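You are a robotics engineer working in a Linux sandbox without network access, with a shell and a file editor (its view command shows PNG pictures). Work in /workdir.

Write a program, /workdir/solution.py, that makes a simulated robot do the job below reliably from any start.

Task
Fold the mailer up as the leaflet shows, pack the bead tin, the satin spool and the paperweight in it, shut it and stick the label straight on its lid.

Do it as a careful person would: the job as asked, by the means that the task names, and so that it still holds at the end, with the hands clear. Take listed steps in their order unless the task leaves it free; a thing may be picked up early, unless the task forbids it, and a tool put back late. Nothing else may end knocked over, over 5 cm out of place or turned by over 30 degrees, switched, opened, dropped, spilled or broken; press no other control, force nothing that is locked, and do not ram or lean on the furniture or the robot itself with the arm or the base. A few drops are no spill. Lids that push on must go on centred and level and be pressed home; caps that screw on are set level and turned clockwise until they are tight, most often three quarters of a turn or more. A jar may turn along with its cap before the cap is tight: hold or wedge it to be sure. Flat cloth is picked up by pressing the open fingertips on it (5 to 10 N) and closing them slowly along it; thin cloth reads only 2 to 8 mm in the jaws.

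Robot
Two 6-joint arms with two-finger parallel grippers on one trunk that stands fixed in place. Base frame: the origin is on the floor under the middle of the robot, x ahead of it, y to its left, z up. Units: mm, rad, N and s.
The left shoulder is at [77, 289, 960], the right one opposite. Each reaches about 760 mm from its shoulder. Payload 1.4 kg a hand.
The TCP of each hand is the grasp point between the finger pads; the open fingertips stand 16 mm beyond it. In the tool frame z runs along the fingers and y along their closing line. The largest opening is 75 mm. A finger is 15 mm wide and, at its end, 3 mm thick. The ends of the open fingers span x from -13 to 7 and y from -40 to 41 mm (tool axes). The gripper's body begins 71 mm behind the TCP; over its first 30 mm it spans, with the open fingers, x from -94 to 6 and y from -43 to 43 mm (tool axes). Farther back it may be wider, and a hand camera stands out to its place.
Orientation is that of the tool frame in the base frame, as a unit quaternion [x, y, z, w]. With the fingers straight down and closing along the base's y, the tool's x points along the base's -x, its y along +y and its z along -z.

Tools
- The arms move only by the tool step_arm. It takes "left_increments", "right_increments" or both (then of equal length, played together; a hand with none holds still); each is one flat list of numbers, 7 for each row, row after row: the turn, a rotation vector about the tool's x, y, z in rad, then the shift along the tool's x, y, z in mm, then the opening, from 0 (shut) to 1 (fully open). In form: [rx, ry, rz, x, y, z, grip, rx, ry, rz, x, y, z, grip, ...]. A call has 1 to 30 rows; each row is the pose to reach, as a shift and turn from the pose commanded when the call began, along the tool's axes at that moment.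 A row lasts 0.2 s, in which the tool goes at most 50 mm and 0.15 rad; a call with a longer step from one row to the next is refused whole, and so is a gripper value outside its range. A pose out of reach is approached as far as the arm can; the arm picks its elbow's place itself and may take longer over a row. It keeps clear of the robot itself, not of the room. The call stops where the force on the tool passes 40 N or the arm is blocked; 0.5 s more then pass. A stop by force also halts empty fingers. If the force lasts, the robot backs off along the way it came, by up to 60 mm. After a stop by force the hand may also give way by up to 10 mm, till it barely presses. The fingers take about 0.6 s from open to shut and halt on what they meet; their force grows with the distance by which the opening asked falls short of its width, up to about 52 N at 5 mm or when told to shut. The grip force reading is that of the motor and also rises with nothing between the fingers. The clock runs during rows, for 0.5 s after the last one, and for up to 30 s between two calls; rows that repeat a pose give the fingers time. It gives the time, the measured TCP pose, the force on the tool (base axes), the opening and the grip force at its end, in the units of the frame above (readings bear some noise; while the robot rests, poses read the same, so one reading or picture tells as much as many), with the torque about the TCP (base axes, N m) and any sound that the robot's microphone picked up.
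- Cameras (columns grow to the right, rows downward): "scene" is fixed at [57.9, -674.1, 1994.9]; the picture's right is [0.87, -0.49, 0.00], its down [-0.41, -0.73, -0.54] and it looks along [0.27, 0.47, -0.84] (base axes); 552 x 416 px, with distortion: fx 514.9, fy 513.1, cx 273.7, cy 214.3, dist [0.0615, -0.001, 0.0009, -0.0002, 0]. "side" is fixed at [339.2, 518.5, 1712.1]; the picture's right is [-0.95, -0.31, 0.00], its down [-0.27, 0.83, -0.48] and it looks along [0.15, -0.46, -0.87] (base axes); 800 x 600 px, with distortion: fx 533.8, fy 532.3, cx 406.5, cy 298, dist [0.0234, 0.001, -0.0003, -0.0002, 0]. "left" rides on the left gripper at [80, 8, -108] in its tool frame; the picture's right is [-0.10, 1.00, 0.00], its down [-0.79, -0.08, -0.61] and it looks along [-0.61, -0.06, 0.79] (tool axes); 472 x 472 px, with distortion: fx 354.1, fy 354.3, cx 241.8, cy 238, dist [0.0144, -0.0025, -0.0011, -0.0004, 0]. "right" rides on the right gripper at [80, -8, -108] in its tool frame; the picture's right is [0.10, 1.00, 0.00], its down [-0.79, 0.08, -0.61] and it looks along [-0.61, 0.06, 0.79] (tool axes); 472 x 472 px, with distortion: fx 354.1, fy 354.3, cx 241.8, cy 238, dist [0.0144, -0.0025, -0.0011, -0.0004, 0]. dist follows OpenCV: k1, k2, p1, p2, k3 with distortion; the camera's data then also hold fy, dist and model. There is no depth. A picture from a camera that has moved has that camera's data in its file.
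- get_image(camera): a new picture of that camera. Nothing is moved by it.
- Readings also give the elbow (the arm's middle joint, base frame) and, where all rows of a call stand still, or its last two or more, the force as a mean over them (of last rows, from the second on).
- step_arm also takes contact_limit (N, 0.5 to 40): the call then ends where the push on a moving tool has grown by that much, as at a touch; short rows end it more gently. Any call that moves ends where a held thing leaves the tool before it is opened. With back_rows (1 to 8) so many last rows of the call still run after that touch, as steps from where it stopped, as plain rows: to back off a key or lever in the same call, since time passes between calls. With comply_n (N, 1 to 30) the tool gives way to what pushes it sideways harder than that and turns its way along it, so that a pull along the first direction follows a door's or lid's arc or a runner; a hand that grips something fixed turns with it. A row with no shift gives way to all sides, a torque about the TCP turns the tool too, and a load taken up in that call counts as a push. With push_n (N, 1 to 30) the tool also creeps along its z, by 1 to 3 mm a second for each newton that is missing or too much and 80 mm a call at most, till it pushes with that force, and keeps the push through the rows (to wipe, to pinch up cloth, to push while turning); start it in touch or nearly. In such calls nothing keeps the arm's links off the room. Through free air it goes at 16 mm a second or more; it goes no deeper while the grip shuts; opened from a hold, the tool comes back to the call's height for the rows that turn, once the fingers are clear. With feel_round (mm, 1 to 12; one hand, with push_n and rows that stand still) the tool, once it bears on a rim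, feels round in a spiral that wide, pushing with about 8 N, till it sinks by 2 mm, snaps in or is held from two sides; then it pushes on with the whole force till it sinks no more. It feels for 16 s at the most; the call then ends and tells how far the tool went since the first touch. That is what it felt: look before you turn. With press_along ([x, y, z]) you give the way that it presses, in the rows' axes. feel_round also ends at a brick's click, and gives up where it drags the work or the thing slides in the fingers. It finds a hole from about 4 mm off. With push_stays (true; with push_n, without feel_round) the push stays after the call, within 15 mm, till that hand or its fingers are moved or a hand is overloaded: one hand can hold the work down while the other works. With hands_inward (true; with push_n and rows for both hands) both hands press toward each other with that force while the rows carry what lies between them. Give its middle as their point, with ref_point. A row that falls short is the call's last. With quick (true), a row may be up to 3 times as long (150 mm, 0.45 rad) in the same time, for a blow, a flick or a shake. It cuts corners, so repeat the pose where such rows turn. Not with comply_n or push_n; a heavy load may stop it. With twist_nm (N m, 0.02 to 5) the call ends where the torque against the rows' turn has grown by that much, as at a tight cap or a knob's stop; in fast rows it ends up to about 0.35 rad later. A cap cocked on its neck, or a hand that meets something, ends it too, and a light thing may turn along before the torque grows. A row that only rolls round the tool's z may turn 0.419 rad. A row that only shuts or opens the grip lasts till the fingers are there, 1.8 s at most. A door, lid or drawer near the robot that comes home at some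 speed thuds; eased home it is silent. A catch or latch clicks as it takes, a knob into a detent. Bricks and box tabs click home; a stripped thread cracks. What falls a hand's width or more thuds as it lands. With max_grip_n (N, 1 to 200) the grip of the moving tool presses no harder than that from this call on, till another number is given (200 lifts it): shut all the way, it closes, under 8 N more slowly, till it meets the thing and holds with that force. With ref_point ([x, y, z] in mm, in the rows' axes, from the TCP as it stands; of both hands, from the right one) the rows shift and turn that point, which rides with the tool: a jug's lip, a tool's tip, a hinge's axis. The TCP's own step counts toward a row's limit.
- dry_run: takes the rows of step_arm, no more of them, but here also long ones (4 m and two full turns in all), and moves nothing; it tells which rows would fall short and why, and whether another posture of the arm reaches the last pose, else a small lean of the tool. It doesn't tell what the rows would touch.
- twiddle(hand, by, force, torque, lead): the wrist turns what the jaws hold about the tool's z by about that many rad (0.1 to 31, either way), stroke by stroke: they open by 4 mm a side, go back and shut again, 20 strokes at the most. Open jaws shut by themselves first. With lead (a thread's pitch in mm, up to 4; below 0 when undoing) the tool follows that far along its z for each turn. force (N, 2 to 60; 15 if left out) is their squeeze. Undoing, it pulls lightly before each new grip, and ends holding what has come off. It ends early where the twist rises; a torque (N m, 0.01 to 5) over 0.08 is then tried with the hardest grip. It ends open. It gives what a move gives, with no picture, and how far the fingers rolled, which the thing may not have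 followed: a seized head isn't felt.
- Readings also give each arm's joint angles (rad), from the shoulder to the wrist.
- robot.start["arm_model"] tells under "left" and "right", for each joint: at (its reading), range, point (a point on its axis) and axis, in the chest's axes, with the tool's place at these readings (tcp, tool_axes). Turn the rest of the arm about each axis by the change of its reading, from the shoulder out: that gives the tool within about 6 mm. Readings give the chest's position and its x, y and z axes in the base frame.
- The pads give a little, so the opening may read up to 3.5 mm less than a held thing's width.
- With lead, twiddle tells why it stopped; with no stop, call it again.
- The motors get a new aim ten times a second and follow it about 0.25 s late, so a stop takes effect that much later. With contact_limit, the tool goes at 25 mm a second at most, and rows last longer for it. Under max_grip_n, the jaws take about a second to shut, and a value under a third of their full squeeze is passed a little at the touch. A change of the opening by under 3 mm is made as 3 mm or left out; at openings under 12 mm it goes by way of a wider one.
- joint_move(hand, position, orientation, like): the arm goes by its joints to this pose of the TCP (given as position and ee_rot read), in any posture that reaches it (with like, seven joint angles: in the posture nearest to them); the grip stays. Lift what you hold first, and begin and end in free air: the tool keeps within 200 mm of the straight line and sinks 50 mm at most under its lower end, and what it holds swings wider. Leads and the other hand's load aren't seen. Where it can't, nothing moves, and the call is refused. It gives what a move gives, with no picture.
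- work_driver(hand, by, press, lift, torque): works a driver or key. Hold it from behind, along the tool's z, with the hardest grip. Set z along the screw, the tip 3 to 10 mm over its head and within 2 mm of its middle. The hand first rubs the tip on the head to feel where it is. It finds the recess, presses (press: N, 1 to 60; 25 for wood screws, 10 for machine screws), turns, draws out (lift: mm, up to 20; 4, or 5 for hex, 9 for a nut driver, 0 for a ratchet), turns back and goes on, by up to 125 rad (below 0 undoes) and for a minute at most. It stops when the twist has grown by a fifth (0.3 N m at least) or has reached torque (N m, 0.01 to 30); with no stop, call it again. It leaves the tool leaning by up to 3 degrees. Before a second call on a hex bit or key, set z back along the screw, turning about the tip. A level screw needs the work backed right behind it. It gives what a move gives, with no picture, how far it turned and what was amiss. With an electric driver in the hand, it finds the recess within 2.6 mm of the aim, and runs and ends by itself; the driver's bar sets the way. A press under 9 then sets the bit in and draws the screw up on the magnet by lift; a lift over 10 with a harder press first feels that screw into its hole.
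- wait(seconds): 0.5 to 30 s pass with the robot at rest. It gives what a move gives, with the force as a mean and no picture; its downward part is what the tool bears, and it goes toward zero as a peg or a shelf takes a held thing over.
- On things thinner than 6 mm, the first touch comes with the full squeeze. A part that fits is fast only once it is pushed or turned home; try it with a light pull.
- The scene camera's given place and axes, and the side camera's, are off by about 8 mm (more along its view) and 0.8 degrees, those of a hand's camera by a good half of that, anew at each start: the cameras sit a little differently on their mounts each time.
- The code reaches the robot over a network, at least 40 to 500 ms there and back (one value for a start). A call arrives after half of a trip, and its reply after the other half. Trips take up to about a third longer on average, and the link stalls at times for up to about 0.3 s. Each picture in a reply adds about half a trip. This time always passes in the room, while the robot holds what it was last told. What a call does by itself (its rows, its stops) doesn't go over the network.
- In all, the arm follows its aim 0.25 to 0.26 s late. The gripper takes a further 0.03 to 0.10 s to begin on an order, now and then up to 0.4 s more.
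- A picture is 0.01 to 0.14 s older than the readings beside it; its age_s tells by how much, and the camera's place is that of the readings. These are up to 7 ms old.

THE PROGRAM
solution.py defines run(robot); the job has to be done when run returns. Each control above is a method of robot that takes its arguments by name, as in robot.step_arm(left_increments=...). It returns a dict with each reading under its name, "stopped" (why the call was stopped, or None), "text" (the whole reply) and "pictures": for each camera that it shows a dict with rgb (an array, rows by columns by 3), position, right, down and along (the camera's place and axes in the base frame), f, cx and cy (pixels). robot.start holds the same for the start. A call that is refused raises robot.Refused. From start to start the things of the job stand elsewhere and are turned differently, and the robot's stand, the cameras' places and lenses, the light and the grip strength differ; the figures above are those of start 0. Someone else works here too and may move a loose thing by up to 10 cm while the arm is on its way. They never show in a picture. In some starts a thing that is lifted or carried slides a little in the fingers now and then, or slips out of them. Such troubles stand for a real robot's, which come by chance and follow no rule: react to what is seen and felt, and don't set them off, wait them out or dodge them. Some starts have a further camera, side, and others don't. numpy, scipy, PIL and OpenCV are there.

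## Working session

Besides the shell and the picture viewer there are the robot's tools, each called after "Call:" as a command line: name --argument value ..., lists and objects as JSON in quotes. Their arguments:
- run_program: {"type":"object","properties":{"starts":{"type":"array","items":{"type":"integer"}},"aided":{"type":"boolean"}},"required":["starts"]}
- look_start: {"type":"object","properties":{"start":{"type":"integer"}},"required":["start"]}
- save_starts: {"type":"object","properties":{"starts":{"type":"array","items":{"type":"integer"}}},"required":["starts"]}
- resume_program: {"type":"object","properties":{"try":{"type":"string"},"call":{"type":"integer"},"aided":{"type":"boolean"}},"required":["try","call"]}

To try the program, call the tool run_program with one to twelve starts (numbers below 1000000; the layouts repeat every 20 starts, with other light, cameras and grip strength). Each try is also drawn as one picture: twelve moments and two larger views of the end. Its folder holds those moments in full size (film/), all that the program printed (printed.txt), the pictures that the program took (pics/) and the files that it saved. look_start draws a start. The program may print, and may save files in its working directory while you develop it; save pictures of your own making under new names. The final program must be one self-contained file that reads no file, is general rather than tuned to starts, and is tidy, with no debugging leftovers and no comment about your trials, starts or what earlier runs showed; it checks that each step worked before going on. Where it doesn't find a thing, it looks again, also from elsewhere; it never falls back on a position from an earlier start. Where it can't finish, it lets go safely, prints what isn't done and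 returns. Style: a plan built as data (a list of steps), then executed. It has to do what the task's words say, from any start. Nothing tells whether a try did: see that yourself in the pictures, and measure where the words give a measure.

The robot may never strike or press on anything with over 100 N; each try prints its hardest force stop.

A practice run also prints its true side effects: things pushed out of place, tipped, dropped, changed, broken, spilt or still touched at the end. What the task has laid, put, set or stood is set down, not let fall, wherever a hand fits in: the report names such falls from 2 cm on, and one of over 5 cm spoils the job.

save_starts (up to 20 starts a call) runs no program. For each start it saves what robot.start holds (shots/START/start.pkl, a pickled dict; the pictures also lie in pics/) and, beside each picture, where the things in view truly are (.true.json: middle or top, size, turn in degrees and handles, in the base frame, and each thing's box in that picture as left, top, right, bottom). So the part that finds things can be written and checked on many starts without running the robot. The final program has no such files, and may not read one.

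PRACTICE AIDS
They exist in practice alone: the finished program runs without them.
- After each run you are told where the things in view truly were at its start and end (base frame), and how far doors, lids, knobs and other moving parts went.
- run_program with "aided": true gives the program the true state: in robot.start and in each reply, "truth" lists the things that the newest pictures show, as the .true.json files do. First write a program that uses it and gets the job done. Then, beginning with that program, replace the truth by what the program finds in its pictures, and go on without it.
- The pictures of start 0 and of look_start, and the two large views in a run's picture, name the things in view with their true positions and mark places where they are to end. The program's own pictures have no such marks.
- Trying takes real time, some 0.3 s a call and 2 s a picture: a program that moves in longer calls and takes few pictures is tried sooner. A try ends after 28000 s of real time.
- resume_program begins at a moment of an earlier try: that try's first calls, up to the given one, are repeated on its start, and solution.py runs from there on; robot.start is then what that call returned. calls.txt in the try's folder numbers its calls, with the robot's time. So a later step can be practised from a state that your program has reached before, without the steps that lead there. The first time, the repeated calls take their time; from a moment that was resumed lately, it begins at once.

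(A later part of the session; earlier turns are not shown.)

```bash
cd /workdir && cat src/70_pack.py src/75_lid.py src/78_label.py; cat dev/help.py dev/mock.py dev/off.py dev/survey.py build.sh chk.sh last.sh dev/ed.py
```

```text
    # ------------------------------------------------------------ packing

    def pack(self, name, y, layer):
        """Take a thing from the board and set it down in the mailer."""
        item, arm, tilt = self.items[name], self.right, turn(Y, -18)
        place = Key(self.box * Pose((-2, y, CARD + 18 * layer + 6), hand(90) @ tilt), 0)
        picks = [(arm, Key(Pose(item.p - 12 * Z, hand(yaw) @ tilt), OPENING), abs(yaw - 90 - self.box.yaw) / 60)
                 for yaw in wrap(item.yaw + np.arange(0, 360, 90 if name == "paperweight" else 15))]
        LOG('  place', self.rate(arm, [Key(place.pose.shifted(u * Z), 56) for u in (0, 30, 60)], ["floor"]))
        pick = self.reach(arm, self.best_key(picks, ["board"])[1]); show(self, 'at', arm)
        self.move(arm, 0.0, *[pick.pose] * 7, max_grip_n=20); show(self, 'grip', arm); width = arm.opening
        arm.load = 28.0
        self.move(arm, pick.pose.shifted(70 * Z), step=12); show(self, 'up', arm)
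        over = place.pose.shifted(self.box.R @ vec(-10, 0, 82 - 18 * layer))
        self.travel(arm, over)
        near = place.pose.shifted(12 * Z)
        self.move(arm, place.pose.shifted((64 - 18 * layer) * Z), near, near, step=8); show(self, 'over', arm)
        down = place.pose.shifted(near.p - arm.pose.p)
        self.move(arm, down, down.shifted(-3 * Z), down.shifted(-3 * Z), step=3); show(self, 'down', arm)
        arm.load = 0.0
        self.move(arm, width + 9, *[arm.goal] * 3, down.shifted((64 - 18 * layer) * Z), over, step=10, max_grip_n=200); show(self, 'out', arm)
        self.travel(arm, self.rest_pose(arm))

    # ------------------------------------------------------------ shutting

    def fold_tuck(self):
        places = [(arm, "tuck", (267, arm.side * y)) for arm in self.arms for y in (0, 25)]
        return self.push(places, "tuck", 130, "lid", ((24, 1), (24, -1), (0, 0)), down=3)

    def fold_wing(self, side):
        """Push at the wing's foot, where that does not tip the lid."""
        s, wing = 1 if side == "left" else -1, side + " lid wing"
        places = [(getattr(self, side), wing, (x, s * y)) for x, y in ((150, 114), (156, 119))]
        return self.push(places, wing, 171, "front wall", ((24, 1), (24, -1), (0, 0)), lambda a, load: {"lid": self.angles["lid"] + load * np.interp(a, (20, 100, 150), (6, 0, -2))}, dwell=1 if self.angles[wing] < 60 else 8, down=6)

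    def shut_keys(self, y, yaw):
        """Take the fold between lid and tuck flap in the open jaws, swing it down so that the flap passes inside the front
        wall, and then press the lid home with the rear finger."""
        low, bent, tucked, keys = self.angles["lid"], self.angles["tuck"], 118, []
        states = [(low, a, 12, 0) for a in np.linspace(bent - 10, tucked, 6)]
        states += [(a, tucked, np.interp(a, (15, 55), (12, 20)), 0) for a in np.linspace(low, 70, 3 + int((70 - low) / 6))[1:]]
        states += [(70, 105, 14, 4), (70, 105, 8, 8), (70, 105, 3, 14), (71, 104, 0, 24), (74, 102, 0, 24), (78, 100, 0, 24), (84, 95, 0, 24), (90, 90, 0, 24), (92, 90, 0, 24)]
        for lid, tuck, lean, wider in states:
            poses = panel_poses(self.box, {**self.angles, "lid": lid, "tuck": tuck})
            R = self.box.R @ turn(Y, -lean) @ hand(yaw)
            back, on_lid, on_tuck = R[:, 1] * np.sign(R[:, 1] @ self.box.R[:, 0]), poses["lid"].R[:, 2], poses["tuck"].R[:, 2]
            if not wider:
                front = poses["tuck"]((221.5 + 42, y, 0))
                opening = max((front - poses["lid"].p) @ on_lid / -(back @ on_lid), (poses["lid"]((222.5, y, 0)) - front) @ back)
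                opening += np.interp(tuck, (95, tucked), (6, 0))
                rear, grasp = front + opening * back, (poses["lid"].inv()(front + opening * back), opening)
                bending = max(0, tuck - bent) / (peak_for(bent) - bent) * strength("tuck") / 42
                force = bending * on_tuck + np.interp(lid - low, (0, 10, 50), (0, 3, 4)) * on_lid
            else:
                rear, opening = poses["lid"](grasp[0]), min(72, grasp[1] + wider)
                force = np.interp(lid, (70, 84, 92), (3.5, 5, 10)) * on_lid
            keys.append(Key(Pose(rear - opening / 2 * back, R), opening, Press(force), {"lid": lid, "tuck": tuck}))
            keys[-1].firm = lid == 70 and not wider
        keys[-3].peak = True
        return [keys[0].backed(20)] + keys + [keys[-1].backed(5), keys[-1].backed(50)]

    def shut(self):
        def close():
            self.stirred = {"lid", "tuck", "left lid wing", "right lid wing"}
            self.travel(arm, keys[0].pose, keys[0].opening)
            off = self.track(arm, keys[1:-4])
            self.follow(arm, [key.aimed(off) for key in keys[-4:-2] + keys[-3:-2] * 4]); show(self, 'pressed', arm)
            self.follow(arm, keys[-2:], step=7); show(self, 'off')
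            self.angles.update(lid=90, tuck=90)
            self.travel(arm, self.rest_pose(arm))

        options = [(arm, self.shut_keys(y * arm.side, yaw)) for arm in self.arms for y in (0, 15) for yaw in (-90, 90)]
        costs = [16 - min(16, self.rate(arm, keys, ["lid", "tuck"])[0]) for arm, keys in options]
        LOG('  shut', np.round(costs))
        arm, keys = options[int(np.argmin(costs))]
        return min(costs), close

    # ------------------------------------------------------------ labelling

    def label_grips(self):
        """Ways to take the label by its free end, in its own frame."""
        return [Pose((-32, 0, 4), turn(Y, pitch - 90) @ hand(yaw) @ turn(Y, spin))
                for pitch in (20, 27, 34, 41) for yaw in (-90, 90) for spin in (0, -15, 15, -30, 30, -45, 45)]

    def peel(self):
        arm, label, target = self.left, self.items["label"], self.box * Pose((0, 0, WALL + CARD))
        grips = self.label_grips()
        rows, joints = self.key_rows(arm, [Key(target * grip, 0).shifted(target.R @ d) for d in ((-40, 0, 12), (0, 0, 0), (0, 0, 20), (12, 0, 50), (12, 0, 95)) for grip in grips])
        later = np.minimum(100 * joints, np.min([*self.room(arm, rows, touching=["lid"]).values()], axis=0)).reshape(5, -1).min(axis=0)
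        options = [(arm, Key(label * grip, 26), -12 * grip.R[2, 2] + 8 * abs(grip.R[1, 2]) + max(0, 8 - room)) for grip, room in zip(grips, later)]
        key = self.best_key(options, ["feeder"])[1]
        self.label_grip = label.inv() * key.pose
        LOG('  grip', self.label_grip.p, self.label_grip.R.T.ravel(), later.reshape(4, -1))
        key = self.reach(arm, key); show(self, 'at', arm); zoom(self, 'at', label.p)
        self.move(arm, 0.0, *[key.pose] * 6); show(self, 'shut', arm); zoom(self, 'shut', label.p)
        LOG('  held', label.inv()(arm.pose.p))
        self.move(arm, key.pose.shifted(label.R @ vec(8, 0, 40)), key.pose.shifted(label.R @ vec(20, 0, 85)), step=4); show(self, 'up', arm); zoom(self, 'up', label.p)

    def lay(self):
        arm, grip = self.left, self.label_grip
        slope = np.degrees(np.arccos(abs(grip.R[2, 1]))) + 7

        def at(a, up=0):
            return self.box * Pose((45 - 78 * cosd(a), 0, WALL + up + 78 * sind(a)), grip.R)

        self.travel(arm, at(slope, 40))
        self.move(arm, *[at(slope, 12)] * 2, step=5); show(self, 'over', arm); zoom(self, 'over', self.box((0, 0, 65)))
        off = at(slope, 12).p - arm.pose.p
        for a, up in ((slope, 0), (slope - 8, 0), (16, 0), (6, 0)):
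            self.move(arm, *[at(a, up).shifted(off)] * 2, step=3); show(self, 'lay', arm); zoom(self, 'lay', self.box((0, 0, 65)))
        keys = [(self.right, Key(self.box * Pose((18, 0, WALL + 6 * abs(R[2, 0])), R), 30), 5 * (1 + R[2, 2]))
                for yaw in (-90, 0, 90) for lean in (0, 15, -15, 30, -30) for R in [hand(yaw) @ turn(Y, lean)]]
        pin = self.best_key(keys, ["lid"])[1]
        self.pin(self.right, pin, 8); show(self, 'pin', self.right); zoom(self, 'pin', self.box((0, 0, 65)))
        here = arm.goal
        self.move(arm, 14, *[here] * 4); zoom(self, 'open', self.box((0, 0, 65)))
        for d in (15, 40):
            self.move(arm, here.shifted(self.box.R @ vec(-d, 0, 4 + d / 5)), step=3); show(self, 'out', arm); zoom(self, 'out', self.box((0, 0, 65)))
        self.travel(arm, self.rest_pose(arm))
        self.unpin(self.right, pin)
        self.travel(self.right, self.rest_pose(self.right)); zoom(self, 'free', self.box((0, 0, 65)))


import pickle, os, base64, zlib, traceback
np.set_printoptions(precision=1, suppress=True, linewidth=200)
RESUME = None
PARTS = 3
def LOG(*a):
    print(*a, file=open('log.txt', 'a'))
class Proxy:
    def __init__(s, r, n=0):
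        s.r, s.n, s.start, s.Refused = r, n, r.start, r.Refused; s.mark = 0; s.truth = {}; s.fresh = set(); s.note(r.start); s.npic = 0
    def note(s, r):
        if 'truth' in r:
            s.fresh = {t['name'] for t in r['truth']}
            for t in r['truth']: s.truth[t['name']] = dict(t, seen=s.n)
    def __getattr__(s, k):
        def f(*a, **kw):
            r = getattr(s.r, k)(*a, **kw); s.n += 1; s.note(r)
            if k == 'get_image': s.lastpic = r
            if 'text' in r:
                odd = [l for l in r['text'].split('\n') if l and not l.startswith(('t:', 'left_', 'right_', 'chest', 'left joints', 'right joints', 'taken'))]
                if odd or r.get('stopped'): LOG('   call', s.n, odd, r.get('stopped'))
            return r
        return f
def _plain(o):
    if isinstance(o, Pose): return ('__pose', o.p, o.R)
    if isinstance(o, Camera): return None
    if isinstance(o, Slab): return ('__slab', _plain(vars(o)))
    if isinstance(o, dict): return {k: _plain(v) for k, v in o.items() if not isinstance(k, Arm)}
    if isinstance(o, list): return [_plain(v) for v in o]
    return o
def _rich(o):
    if isinstance(o, tuple) and len(o) == 2 and isinstance(o[0], str) and o[0] == '__slab':
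        b = Slab.__new__(Slab); vars(b).update(_rich(o[1])); return b
    if isinstance(o, tuple) and len(o) == 3 and isinstance(o[0], str) and o[0] == '__pose': return Pose(o[1], o[2])
    if isinstance(o, dict): return {k: _rich(v) for k, v in o.items()}
    if isinstance(o, list): return [_rich(v) for v in o]
    return o
def state(j):
    return dict(n=j.robot.n, job=_plain({k: v for k, v in vars(j).items() if k not in ('robot', 'reply', 'left', 'right', 'arms')}), arms=[_plain(vars(a)) for a in j.arms])
def ckpt(j, name):
    pickle.dump(state(j), open(f'ck_{name}.pkl', 'wb')); LOG('== ckpt', name, 'call', j.robot.n, 't', j.reply['t'])
def load_state(j, S):
    j.arms = []
    for d in S['arms']:
        a = Arm.__new__(Arm); a.wrench = np.zeros(6); a.load = 0.0; vars(a).update(_rich(d)); j.arms.append(a)
    j.angles = dict.fromkeys(PANELS, 0.0); j.things = {}; j.down = 0; j.middle = 80
    j.left, j.right = j.arms; vars(j).update(_rich(S['job']))
def begin(robot):
    if RESUME is None:
        j = Job(Proxy(robot)); j.resumed = False; return j
    S = pickle.loads(zlib.decompress(base64.b64decode(RESUME)))
    j = Job.__new__(Job); j.robot = Proxy(robot, S['n']); load_state(j, S); j.resumed = True
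    j.reply = robot.start if 't' in robot.start else {'t': 0}
    return j
SHORT = {'left': 'L', 'right': 'R', 'front': 'f', 'back': 'b', 'wall': 'w', 'ear': 'e', 'outer': 'o', 'inner': 'i', 'top': 't', 'lid': 'lid', 'wing': 'wg'}
def hinges(j):
    T = j.robot.truth
    if 'mailer' not in T: return ''
    m = T['mailer']
    return "M%.0f,%.0f,%.0f" % tuple(m['centre']) + f" {m['yaw']+90:.0f} t{m['tilt']} " + ' '.join(''.join(SHORT.get(w, w) for w in n.split()[1:]) + f"={t['now']:.1f}" for n, t in T.items() if 'now' in t and n in j.robot.fresh and changed(n, t['now']))
_was = {}
def changed(n, v):
    if abs(v - _was.get(n, 0)) < .9: return False
    _was[n] = v; return True
def show(j, tag, *arms):
    if tag == 'off': j.robot.mark = j.robot.n
    s = ''
    for a in arms:
        B = j.box.inv(); s += f" {a.name[0]} at{B(a.pose.p)} err{B.R @ (a.pose.p - a.goal.p)} felt{B.R @ a.felt} op{a.opening}"
    LOG(f'{j.robot.n} {tag}{s} | {hinges(j)}'.replace('[ ', '[').replace('  ', ' '))
def snap(j, tag, *names):
    out = []
    for n in names or ('side',):
        c = j.picture(n); im = c.rgb
        if n in j.fixed:
            u, v = c.at(j.fixed[n]).project(j.box((30, 0, 50))); r = c.focal[0] * 260 / np.linalg.norm(j.fixed[n].p - j.box.p); k = 236 / r
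            im = cv2.warpAffine(im, np.array([[k, 0, 236 - k * u], [0, k, 236 - k * v]]), (472, 472), flags=cv2.INTER_CUBIC)
        cv2.imwrite(f's{j.robot.n:03d}_{tag}_{n}.png', im[..., ::-1]); out.append(c)
    LOG(f'{j.robot.n} snap {tag} | {hinges(j)}')
    return out
def run(robot):
    j = begin(robot)
    try:
        experiment(j)
    except Exception:
        LOG(traceback.format_exc()[-900:]); print('EXC')
def tru(j, name):
    return j.robot.truth['mailer ' + name]['now']
def sync(j):
    """box pose from the truth (the model's frame is off the true one by a fixed pose)"""
    m = j.robot.truth['mailer']; T = flat(*m['centre'][:2], m['yaw'] + 90)
    if not hasattr(j, 'off'): j.off = j.box * T.inv()
    j.box = j.off * T
    for n, t in j.robot.truth.items():
        if 'now' in t and t['seen'] >= j.robot.mark: j.angles[n[7:].replace(' flap', '').replace('lid tuck','tuck')] = t['now']
def slide_to(j, x, y, yaw):
    for _ in range(3):
        sync(j); T = j.off * flat(x, y, yaw); D = j.box.inv() * T
        if np.linalg.norm(D.p) < 12 and abs(D.yaw) < 4: break
        j.slide(T)
        if MOCK: break
    sync(j)
MOCK = False
LAYOUTS = [([473, 375, -3], [479, -275, -8]), ([316, 414, -6], [378, -198, 14]), ([380, 499, 4], [388, -188, 157]), ([433, 442, -23], [382, -226, 15]), ([407, 473, -7], [390, -173, 14]), ([422, 376, -17], [450, -258, 9]), ([467, 346, -11], [420, -302, 3]), ([371, 490, 2], [297, -200, -4]), ([314, 480, -26], [359, -187, -12]), ([464, 511, -30], [463, -103, 0]), ([373, 363, 13], [370, -294, 8]), ([374, 392, -7], [361, -253, 2]), ([413, 430, 10], [455, -244, 155]), ([498, 459, -29], [474, -177, 18]), ([408, 413, -17], [398, -209, 16]), ([474, 324, 5], [427, -343, 0]), ([389, 331, 23], [328, -302, 4]), ([381, 425, 34], [303, -222, -16]), ([432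, 378, -24], [430, -289, 3]), ([338, 528, -5], [374, -119, 7])]
def true_things(j, n):
    f, b = LAYOUTS[n % 20]; off = getattr(j, 'off', Pose())
    j.things = dict(feeder=block(off * flat(*f), 62, 62, 76), board=block(off * flat(*b), 130, 60, 28))
def pname(n): return n[7:].replace(' flap', '')
def sync(j):
    m = j.robot.truth['mailer']; T = flat(*m['centre'][:2], m['yaw'] + 90)
    if not hasattr(j, 'off'): j.off = j.box * T.inv()
    j.box = j.off * T
    seen = {pname(n): t for n, t in j.robot.truth.items() if 'now' in t and t['seen'] >= j.robot.mark}
    for n, t in seen.items(): j.angles[n] = t['now']
    def up(n): return [] if n == 'floor' else [n] + up(PANELS[n][0])
    miss = sorted({p for n in seen for p in up(n)} - set(seen))
    if miss:
        def f(v):
            P = panel_poses(T, {**j.angles, **dict(zip(miss, v))}); out = [(v - [j.angles[k] for k in miss]) * .05]
            for n, t in seen.items():
                o = np.array(PANELS[n][3]); out.append(P[n]((*(o.min(0) + o.max(0)) / 2, 1.1)) - t['centre'])
            return np.concatenate(out)
        j.angles.update(zip(miss, least_squares(f, [j.angles[k] for k in miss], loss='soft_l1').x))
    LOG('  state', ' '.join(''.join(SHORT.get(w, w) for w in n.split()) + f"={a:.0f}" + '?' * (n not in seen) for n, a in j.angles.items() if abs(a) > 3))
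def S(j,tag,ck=False,**mock):
    snap(j,tag); sync(j)
    if MOCK: j.angles.update({k.replace('_',' '):v for k,v in mock.items()})
    if ck: ckpt(j,tag)
DEEP=False
def adopt(j, n):
    j.robot.n = n
    if not MOCK: j.read(j.robot.start)
    for a in j.arms:
        if not MOCK: a.sent, a.aim, a.grip = a.tcp, a.q.copy(), a.opening / 75
        a.wrench = np.zeros(6)

def true_items(j):
    T = j.robot.truth
    if MOCK: T = {t['name']: t for t in __import__('json').load(open('/workdir/shots/14/pics/000_scene.true.json'))['things']}
    j.items = {n: j.off * flat(*T[n]['centre'][:2], T[n]['yaw'], T[n]['foot_top_z'][1]) for n in ('bead tin', 'satin spool', 'paperweight', 'label') if n in T}
def items_in_box(j):
    T = j.robot.truth
    if not MOCK: LOG('  items', [(n, j.box.inv()(j.off(T[n]['centre'])), T[n]['yaw'], T[n]['tilt']) for n in ('bead tin', 'satin spool', 'paperweight', 'label') if n in j.robot.fresh])
def zoom(j, tag, at, r=110, *names):
    for n in names or ('side',):
        c = j.picture(n); u, v = c.at(j.fixed[n]).project(at); k = 236 / (c.focal[0] * r / np.linalg.norm(j.fixed[n].p - at))
        cv2.imwrite(f's{j.robot.n:03d}_{tag}_{n}.png', cv2.warpAffine(c.rgb, np.array([[k, 0, 236 - k * u], [0, k, 236 - k * v]]), (472, 472), flags=cv2.INTER_CUBIC)[..., ::-1])
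    label_state(j, tag)
def label_state(j, tag):
    if not MOCK and 'label' in j.robot.fresh:
        t = j.robot.truth['label']; LOG('  label', tag, {k: v for k, v in t.items() if k not in ('name', 'box', 'seen')}, 'in box', j.box.inv()(j.off(t['centre'])), round(t['yaw'] + 90 + j.off.yaw - j.box.yaw, 1))
def look(j, arm, target, d, pitch, yaw):
    R = hand(yaw) @ turn(Y, pitch); M = arm.true_mount()
    j.travel(arm, Pose(np.array(target, float) - R @ (M.p + d * M.R[:, 2]), R), 75); j.settle()
# dry check of solution.py against a kinematic stand-in: python3 dev/mock.py [start]
import sys,pickle,os,shutil
os.makedirs('/tmp/mock',exist_ok=True); os.chdir('/tmp/mock')
for f in os.listdir('.'): os.remove(f)
exec(compile(open('/workdir/solution.py').read(),'solution.py','exec'))
class Mock:
    class Refused(Exception): pass
    def __init__(s,n):
        s.start=pickle.load(open(f'/workdir/shots/{n%20}/start.pkl','rb')); s.t=0
        s.arms=[Arm(s.start,k) for k in ('left','right')]
        if RESUME:
            j=Job.__new__(Job); load_state(j,pickle.loads(zlib.decompress(base64.b64decode(RESUME)))); s.arms=j.arms
        s.start.update(s.reply(),pictures=s.start['pictures'])
    def reply(s):
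        r=dict(t=s.t,stopped=None,text='',pictures={})
        for a in s.arms:
            q=np.zeros(7); q[a.joints]=a.q; p,R,_,_=a.chain(a.q)
            r.update({a.name+'_position':p,a.name+'_ee_rot':Rotation.from_matrix(R).as_quat(),a.name+'_joint angles':q,a.name+'_opening':a.grip*75,a.name+'_contact_force':[0,0,0],a.name+'_finger_force':0})
        return r
    def step_arm(s,**k):
        for a in s.arms:
            rows=k.get(a.name+'_increments')
            if rows is None: continue
            base=a.sent; rows=np.reshape(rows,(-1,7))
            for r in rows:
                T=base*Pose(r[3:6],exp_rot(r[:3]))
                def f(q):
                    p,R,_,_=a.chain(q); return np.r_[(p-T.p)/200,log_rot(R@T.R.T)]
                q0=a.qc if hasattr(a,'qc') else a.q
                a.qc=least_squares(f,q0).x; a.drift=np.clip(a.drift+(a.qc-q0)/.004,-1,1)
            a.q=a.qc-a.drift*STICTION; a.sent=T; a.grip=rows[-1,6]
        s.t+=.2*max(len(v)/7 for n,v in k.items() if n.endswith("increments"))+.5
        return s.reply()
    def wait(s,seconds): s.t+=seconds; return s.reply()
    def get_image(s,camera): return dict(text='',pictures={camera:s.start['pictures'][camera]})
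MOCK=True
Arm.pose=property(lambda a:a.goal)
Job.calibrate=lambda s,a:None
tru=lambda j,n:20
def sync(j):
    j.off=Pose()
m=Mock(int(sys.argv[1]) if len(sys.argv)>1 else 14); run(m)
L=open('log.txt').read() if os.path.exists('log.txt') else ''
print('mock t',round(m.t), L[L.find('Traceback'):][-600:] if 'Traceback' in L or 'Error' in L or 'Failed' in L else 'ok')
# offline helpers
import glob,json,pickle,sys,os
src=''.join(open(f).read() for f in sorted(glob.glob('/workdir/src/[0-8]*.py')))+open('/workdir/dev/help.py').read()
exec(compile(src,'lib','exec'))
def LOG(*a): print(*a)
def pic(path):
    d=json.load(open(path.replace('.png','.json'))); d['rgb']=cv2.imread(path)[...,::-1]; return Camera(d)
def load_ck(run,name):
    j=Job.__new__(Job); load_state(j,pickle.load(open(rundir(run)+f'/ck_{name}.pkl','rb'))); return j
def nominal_q(a,cam,q0):
    T=cam.pose*a.mount.inv()
    def f(q):
        p,R,_,_=a.chain(q); return np.r_[(p-T.p)/200,log_rot(R@T.R.T)]
    return least_squares(f,q0).x
def views(run, j, which=None):
    """calibrated cameras of all pictures of a run: (name, number, camera)"""
    out=[]
    for f in sorted(glob.glob(rundir(run)+'/pics/*.png')):
        n,name=os.path.basename(f)[:-4].split('_')
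        if int(n)==0 or (which and not which(int(n))): continue
        c=pic(f)
        if name in j.fixed: c.pose=j.fixed[name]
        else:
            a=getattr(j,name); q=nominal_q(a,c,a.posture([c.pose*a.mount.inv()*Pose(TIP)])[0][0]); c.pose=Pose(*a.true_chain(q)[:2])*a.true_mount()
        out.append((name,int(n),c))
    return out
def rundir(run): return f'/workdir/runs/{run}' if os.path.isdir(f'/workdir/runs/{run}') else glob.glob(f'/workdir/runs/{run}*')[0]
exec(open('/workdir/dev/off.py').read())
def survey(run):
    j=load_ck(run,'look'); V=views(run,j); C=[]
    for a in j.arms: a.opening=75; a.grip=1
    last=max(n for _,n,_ in V); qs={a:a.q for a in j.arms}
    for name,n,c in V:
        if n<=3 and name in j.fixed:
            for a in j.arms: a.q=a.posture([Pose((300,a.side*430,960),hand(a.side*10))])[0][0]
        elif n>last-2-len(j.fixed):
            for a in j.arms: a.q=qs[a]
        else: continue
        hide_robot(c,j.arms); w=c.wood(j.middle)
        if w is not None: c.balance(w); C.append(c)
    return j,C
if __name__=='__main__':
  ims=[]
  for s in (9,15,1,3,13,17,7,16):
    j,C=survey(f'081_start{s}'); T={}
    for f in glob.glob(f'/workdir/shots/{s}/pics/*.true.json'):
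        for t in json.load(open(f))['things']: T[t['name']]=t
    sc,P=spot(C,'leaflet',TABLE,np.array([(60,205),(0,205),(0,-205),(60,-205)]),range(-20,21,2),30,lambda g:g[...,0]>j.box.p[0]+200)
    o=f'{s} n{len(C)} leaf {sc:.2f} {P.p[:2]} {P.yaw:.0f}'
    sc,P=spot(C,'feeder',TABLE+FEEDER,60*np.array([(1,1),(1,-1),(-1,-1),(-1,1),(1,1)]),range(-45,45,10),20,lambda g:(g[...,0]>240)&(g[...,0]<600))
    o+=f' feed {sc:.2f} {P.p[:2]-LAYOUTS[s][0][:2]} {P.yaw-LAYOUTS[s][0][2]:.0f}'
    for n in ITEMS:
        sc,P=spot(C,n,TABLE+22,26*np.array(ROUND+ROUND[:1]),[0],14,lambda g:g[...,0]<680); o+=f' {n[:3]} {sc:.2f} {P.p[:2]-T[n]["centre"][:2]}'
    print(o)
    if s in(9,17): ims+=[cv2.resize(c.rgb//2+c.rgb//2*c.free[...,None],(400,360)) for c in C[-3:]]
  cv2.imwrite('/workdir/v/m.jpg',np.vstack([np.hstack(ims[:3]),np.hstack(ims[3:])])[...,::-1])
#!/bin/bash
# build.sh exp.py [run checkpoint] : library + dev helpers + experiment
cd /workdir; cat src/[0-8]*.py dev/help.py "$1" > solution.py
if [ -n "$2" ]; then python3 - "$2" "$3" >> solution.py <<'P'
import sys,pickle,base64,zlib,glob
f=glob.glob(f'runs/{sys.argv[1]}*/ck_{sys.argv[2]}.pkl');assert len(f)==1,f
b=open(f[0],'rb').read();print('\nRESUME =',repr(base64.b64encode(zlib.compress(b))))
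print('resume',f[0].split('/')[1],'call',pickle.loads(b)['n'],file=sys.stderr)
P
fi
python3 -m py_compile solution.py
#!/bin/bash
# chk.sh exp run ckpt : build and mock
cd /workdir; ./build.sh "$@" && python3 dev/mock.py ${S:-14} && grep -E "${G:-stroke|slide|travel}" /tmp/mock/log.txt | sed -E 's/np.float64//g; s/\(([-0-9]+\.[0-9])[0-9]+\)/\1/g' | cut -c1-${W:-170}
#!/bin/bash
# last.sh [cols scale] : log and montage of the last run
cd /workdir; d=$(ls -d runs/* | tail -1); date +%T; echo $d; sed -E "s/np.float64//g; s/([0-9]\.[0-9])[0-9]{4,}/\1/g" $d/log.txt | sed -E "s/,74[0-9] (-?[0-9]+) t0/ \1/; s/ op0.0//; s/\[ /[/g; s/  +/ /g" | grep -vE "${X:-^   pin }" | cut -c1-${W:-170} | tail -n ${N:-60}
rm -f v/m.jpg; ls $d/s*_*.png >/dev/null 2>&1 && python3 dev/mont.py v/m.jpg ${1:-4} ${2:-0.85} $(ls $d/s[0-9]*.png)
def sub(path, *pairs):
    s=open(path).read()
    for a,b in pairs:
        assert s.count(a)==1,(path,a,s.count(a))
        s=s.replace(a,b)
    open(path,'w').write(s)
def between(path,a,b,new):
    s=open(path).read(); i=s.index(a); k=s.index(b,i) if b else len(s); open(path,'w').write(s[:i]+new+s[k:])
```

```bash
cd /workdir && df -h . | tail -1; ls runs/081_start9 runs/081_start9/pics | head -70 | tr '\n' ' '; grep -n "def spot_blank" -A28 src_old1/30_blank.py; cat dev/e5.py; cat dev/mont.py; python3 dev/mont.py v/m.jpg 4 0.8 $(for s in 9 17; do ls runs/081_start$s/pics/*.png | tail -4; done)
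```

```text
/dev/vda        252G  2.5G   79G   4% /
runs/081_start9: calls.txt ck_cal.pkl ck_look.pkl film film.png log.txt pics printed.txt solution.py  runs/081_start9/pics: 000_left.json 000_left.png 000_right.json 000_right.png 000_scene.json 000_scene.png 000_side.json 000_side.png 002_scene.json 002_scene.png 003_side.json 003_side.png 007_left.json 007_left.png 011_left.json 011_left.png 015_left.json 015_left.png 019_left.json 019_left.png 024_left.json 024_left.png 028_left.json 028_left.png 032_left.json 032_left.png 036_left.json 036_left.png 041_left.json 041_left.png 048_right.json 048_right.png 052_right.json 052_right.png 056_right.json 056_right.png 059_right.json 059_right.png 063_right.json 063_right.png 067_right.json 067_right.png 070_right.json 070_right.png 075_right.json 075_right.png 079_right.json 079_right.png 084_left.json 084_left.png 085_right.json 085_right.png 086_scene.json 086_scene.png 087_side.json 087_side.png import time
def experiment(j):
    t0=time.time()
    j.find_blank()
    for a in j.arms: j.calibrate(a)
    ckpt(j,'cal')
    j.play({a:a.sweep(j.look_pose(a),OPENING) for a in j.arms}); j.settle()
    for n in ('left','right',*j.fixed): j.picture(n)
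    ckpt(j,'look'); j.park(*j.arms)
    LOG('real',t0,time.time())
import sys,cv2,numpy as np,glob
# mont.py out cols scale files...
out,cols,sc=sys.argv[1],int(sys.argv[2]),float(sys.argv[3]); fs=sys.argv[4:]
ims=[cv2.imread(f) for f in fs]
h=int(ims[0].shape[0]*sc);w=int(ims[0].shape[1]*sc)
L=[]
for f,i in zip(fs,ims):
    k=min(h/i.shape[0],w/i.shape[1]); j=cv2.resize(i,None,fx=k,fy=k,interpolation=cv2.INTER_CUBIC if k>1 else cv2.INTER_AREA)[:h,:w]
    c=np.zeros((h,w,3),np.uint8);c[:j.shape[0],:j.shape[1]]=j
    cv2.putText(c,f.split('/')[-1][:-4],(3,14),0,0.5,(0,255,255),1);L.append(c)
while len(L)%cols:L.append(L[0]*0)
cv2.imwrite(out,np.vstack([np.hstack(L[i:i+cols]) for i in range(0,len(L),cols)]),[cv2.IMWRITE_JPEG_QUALITY,92])
```

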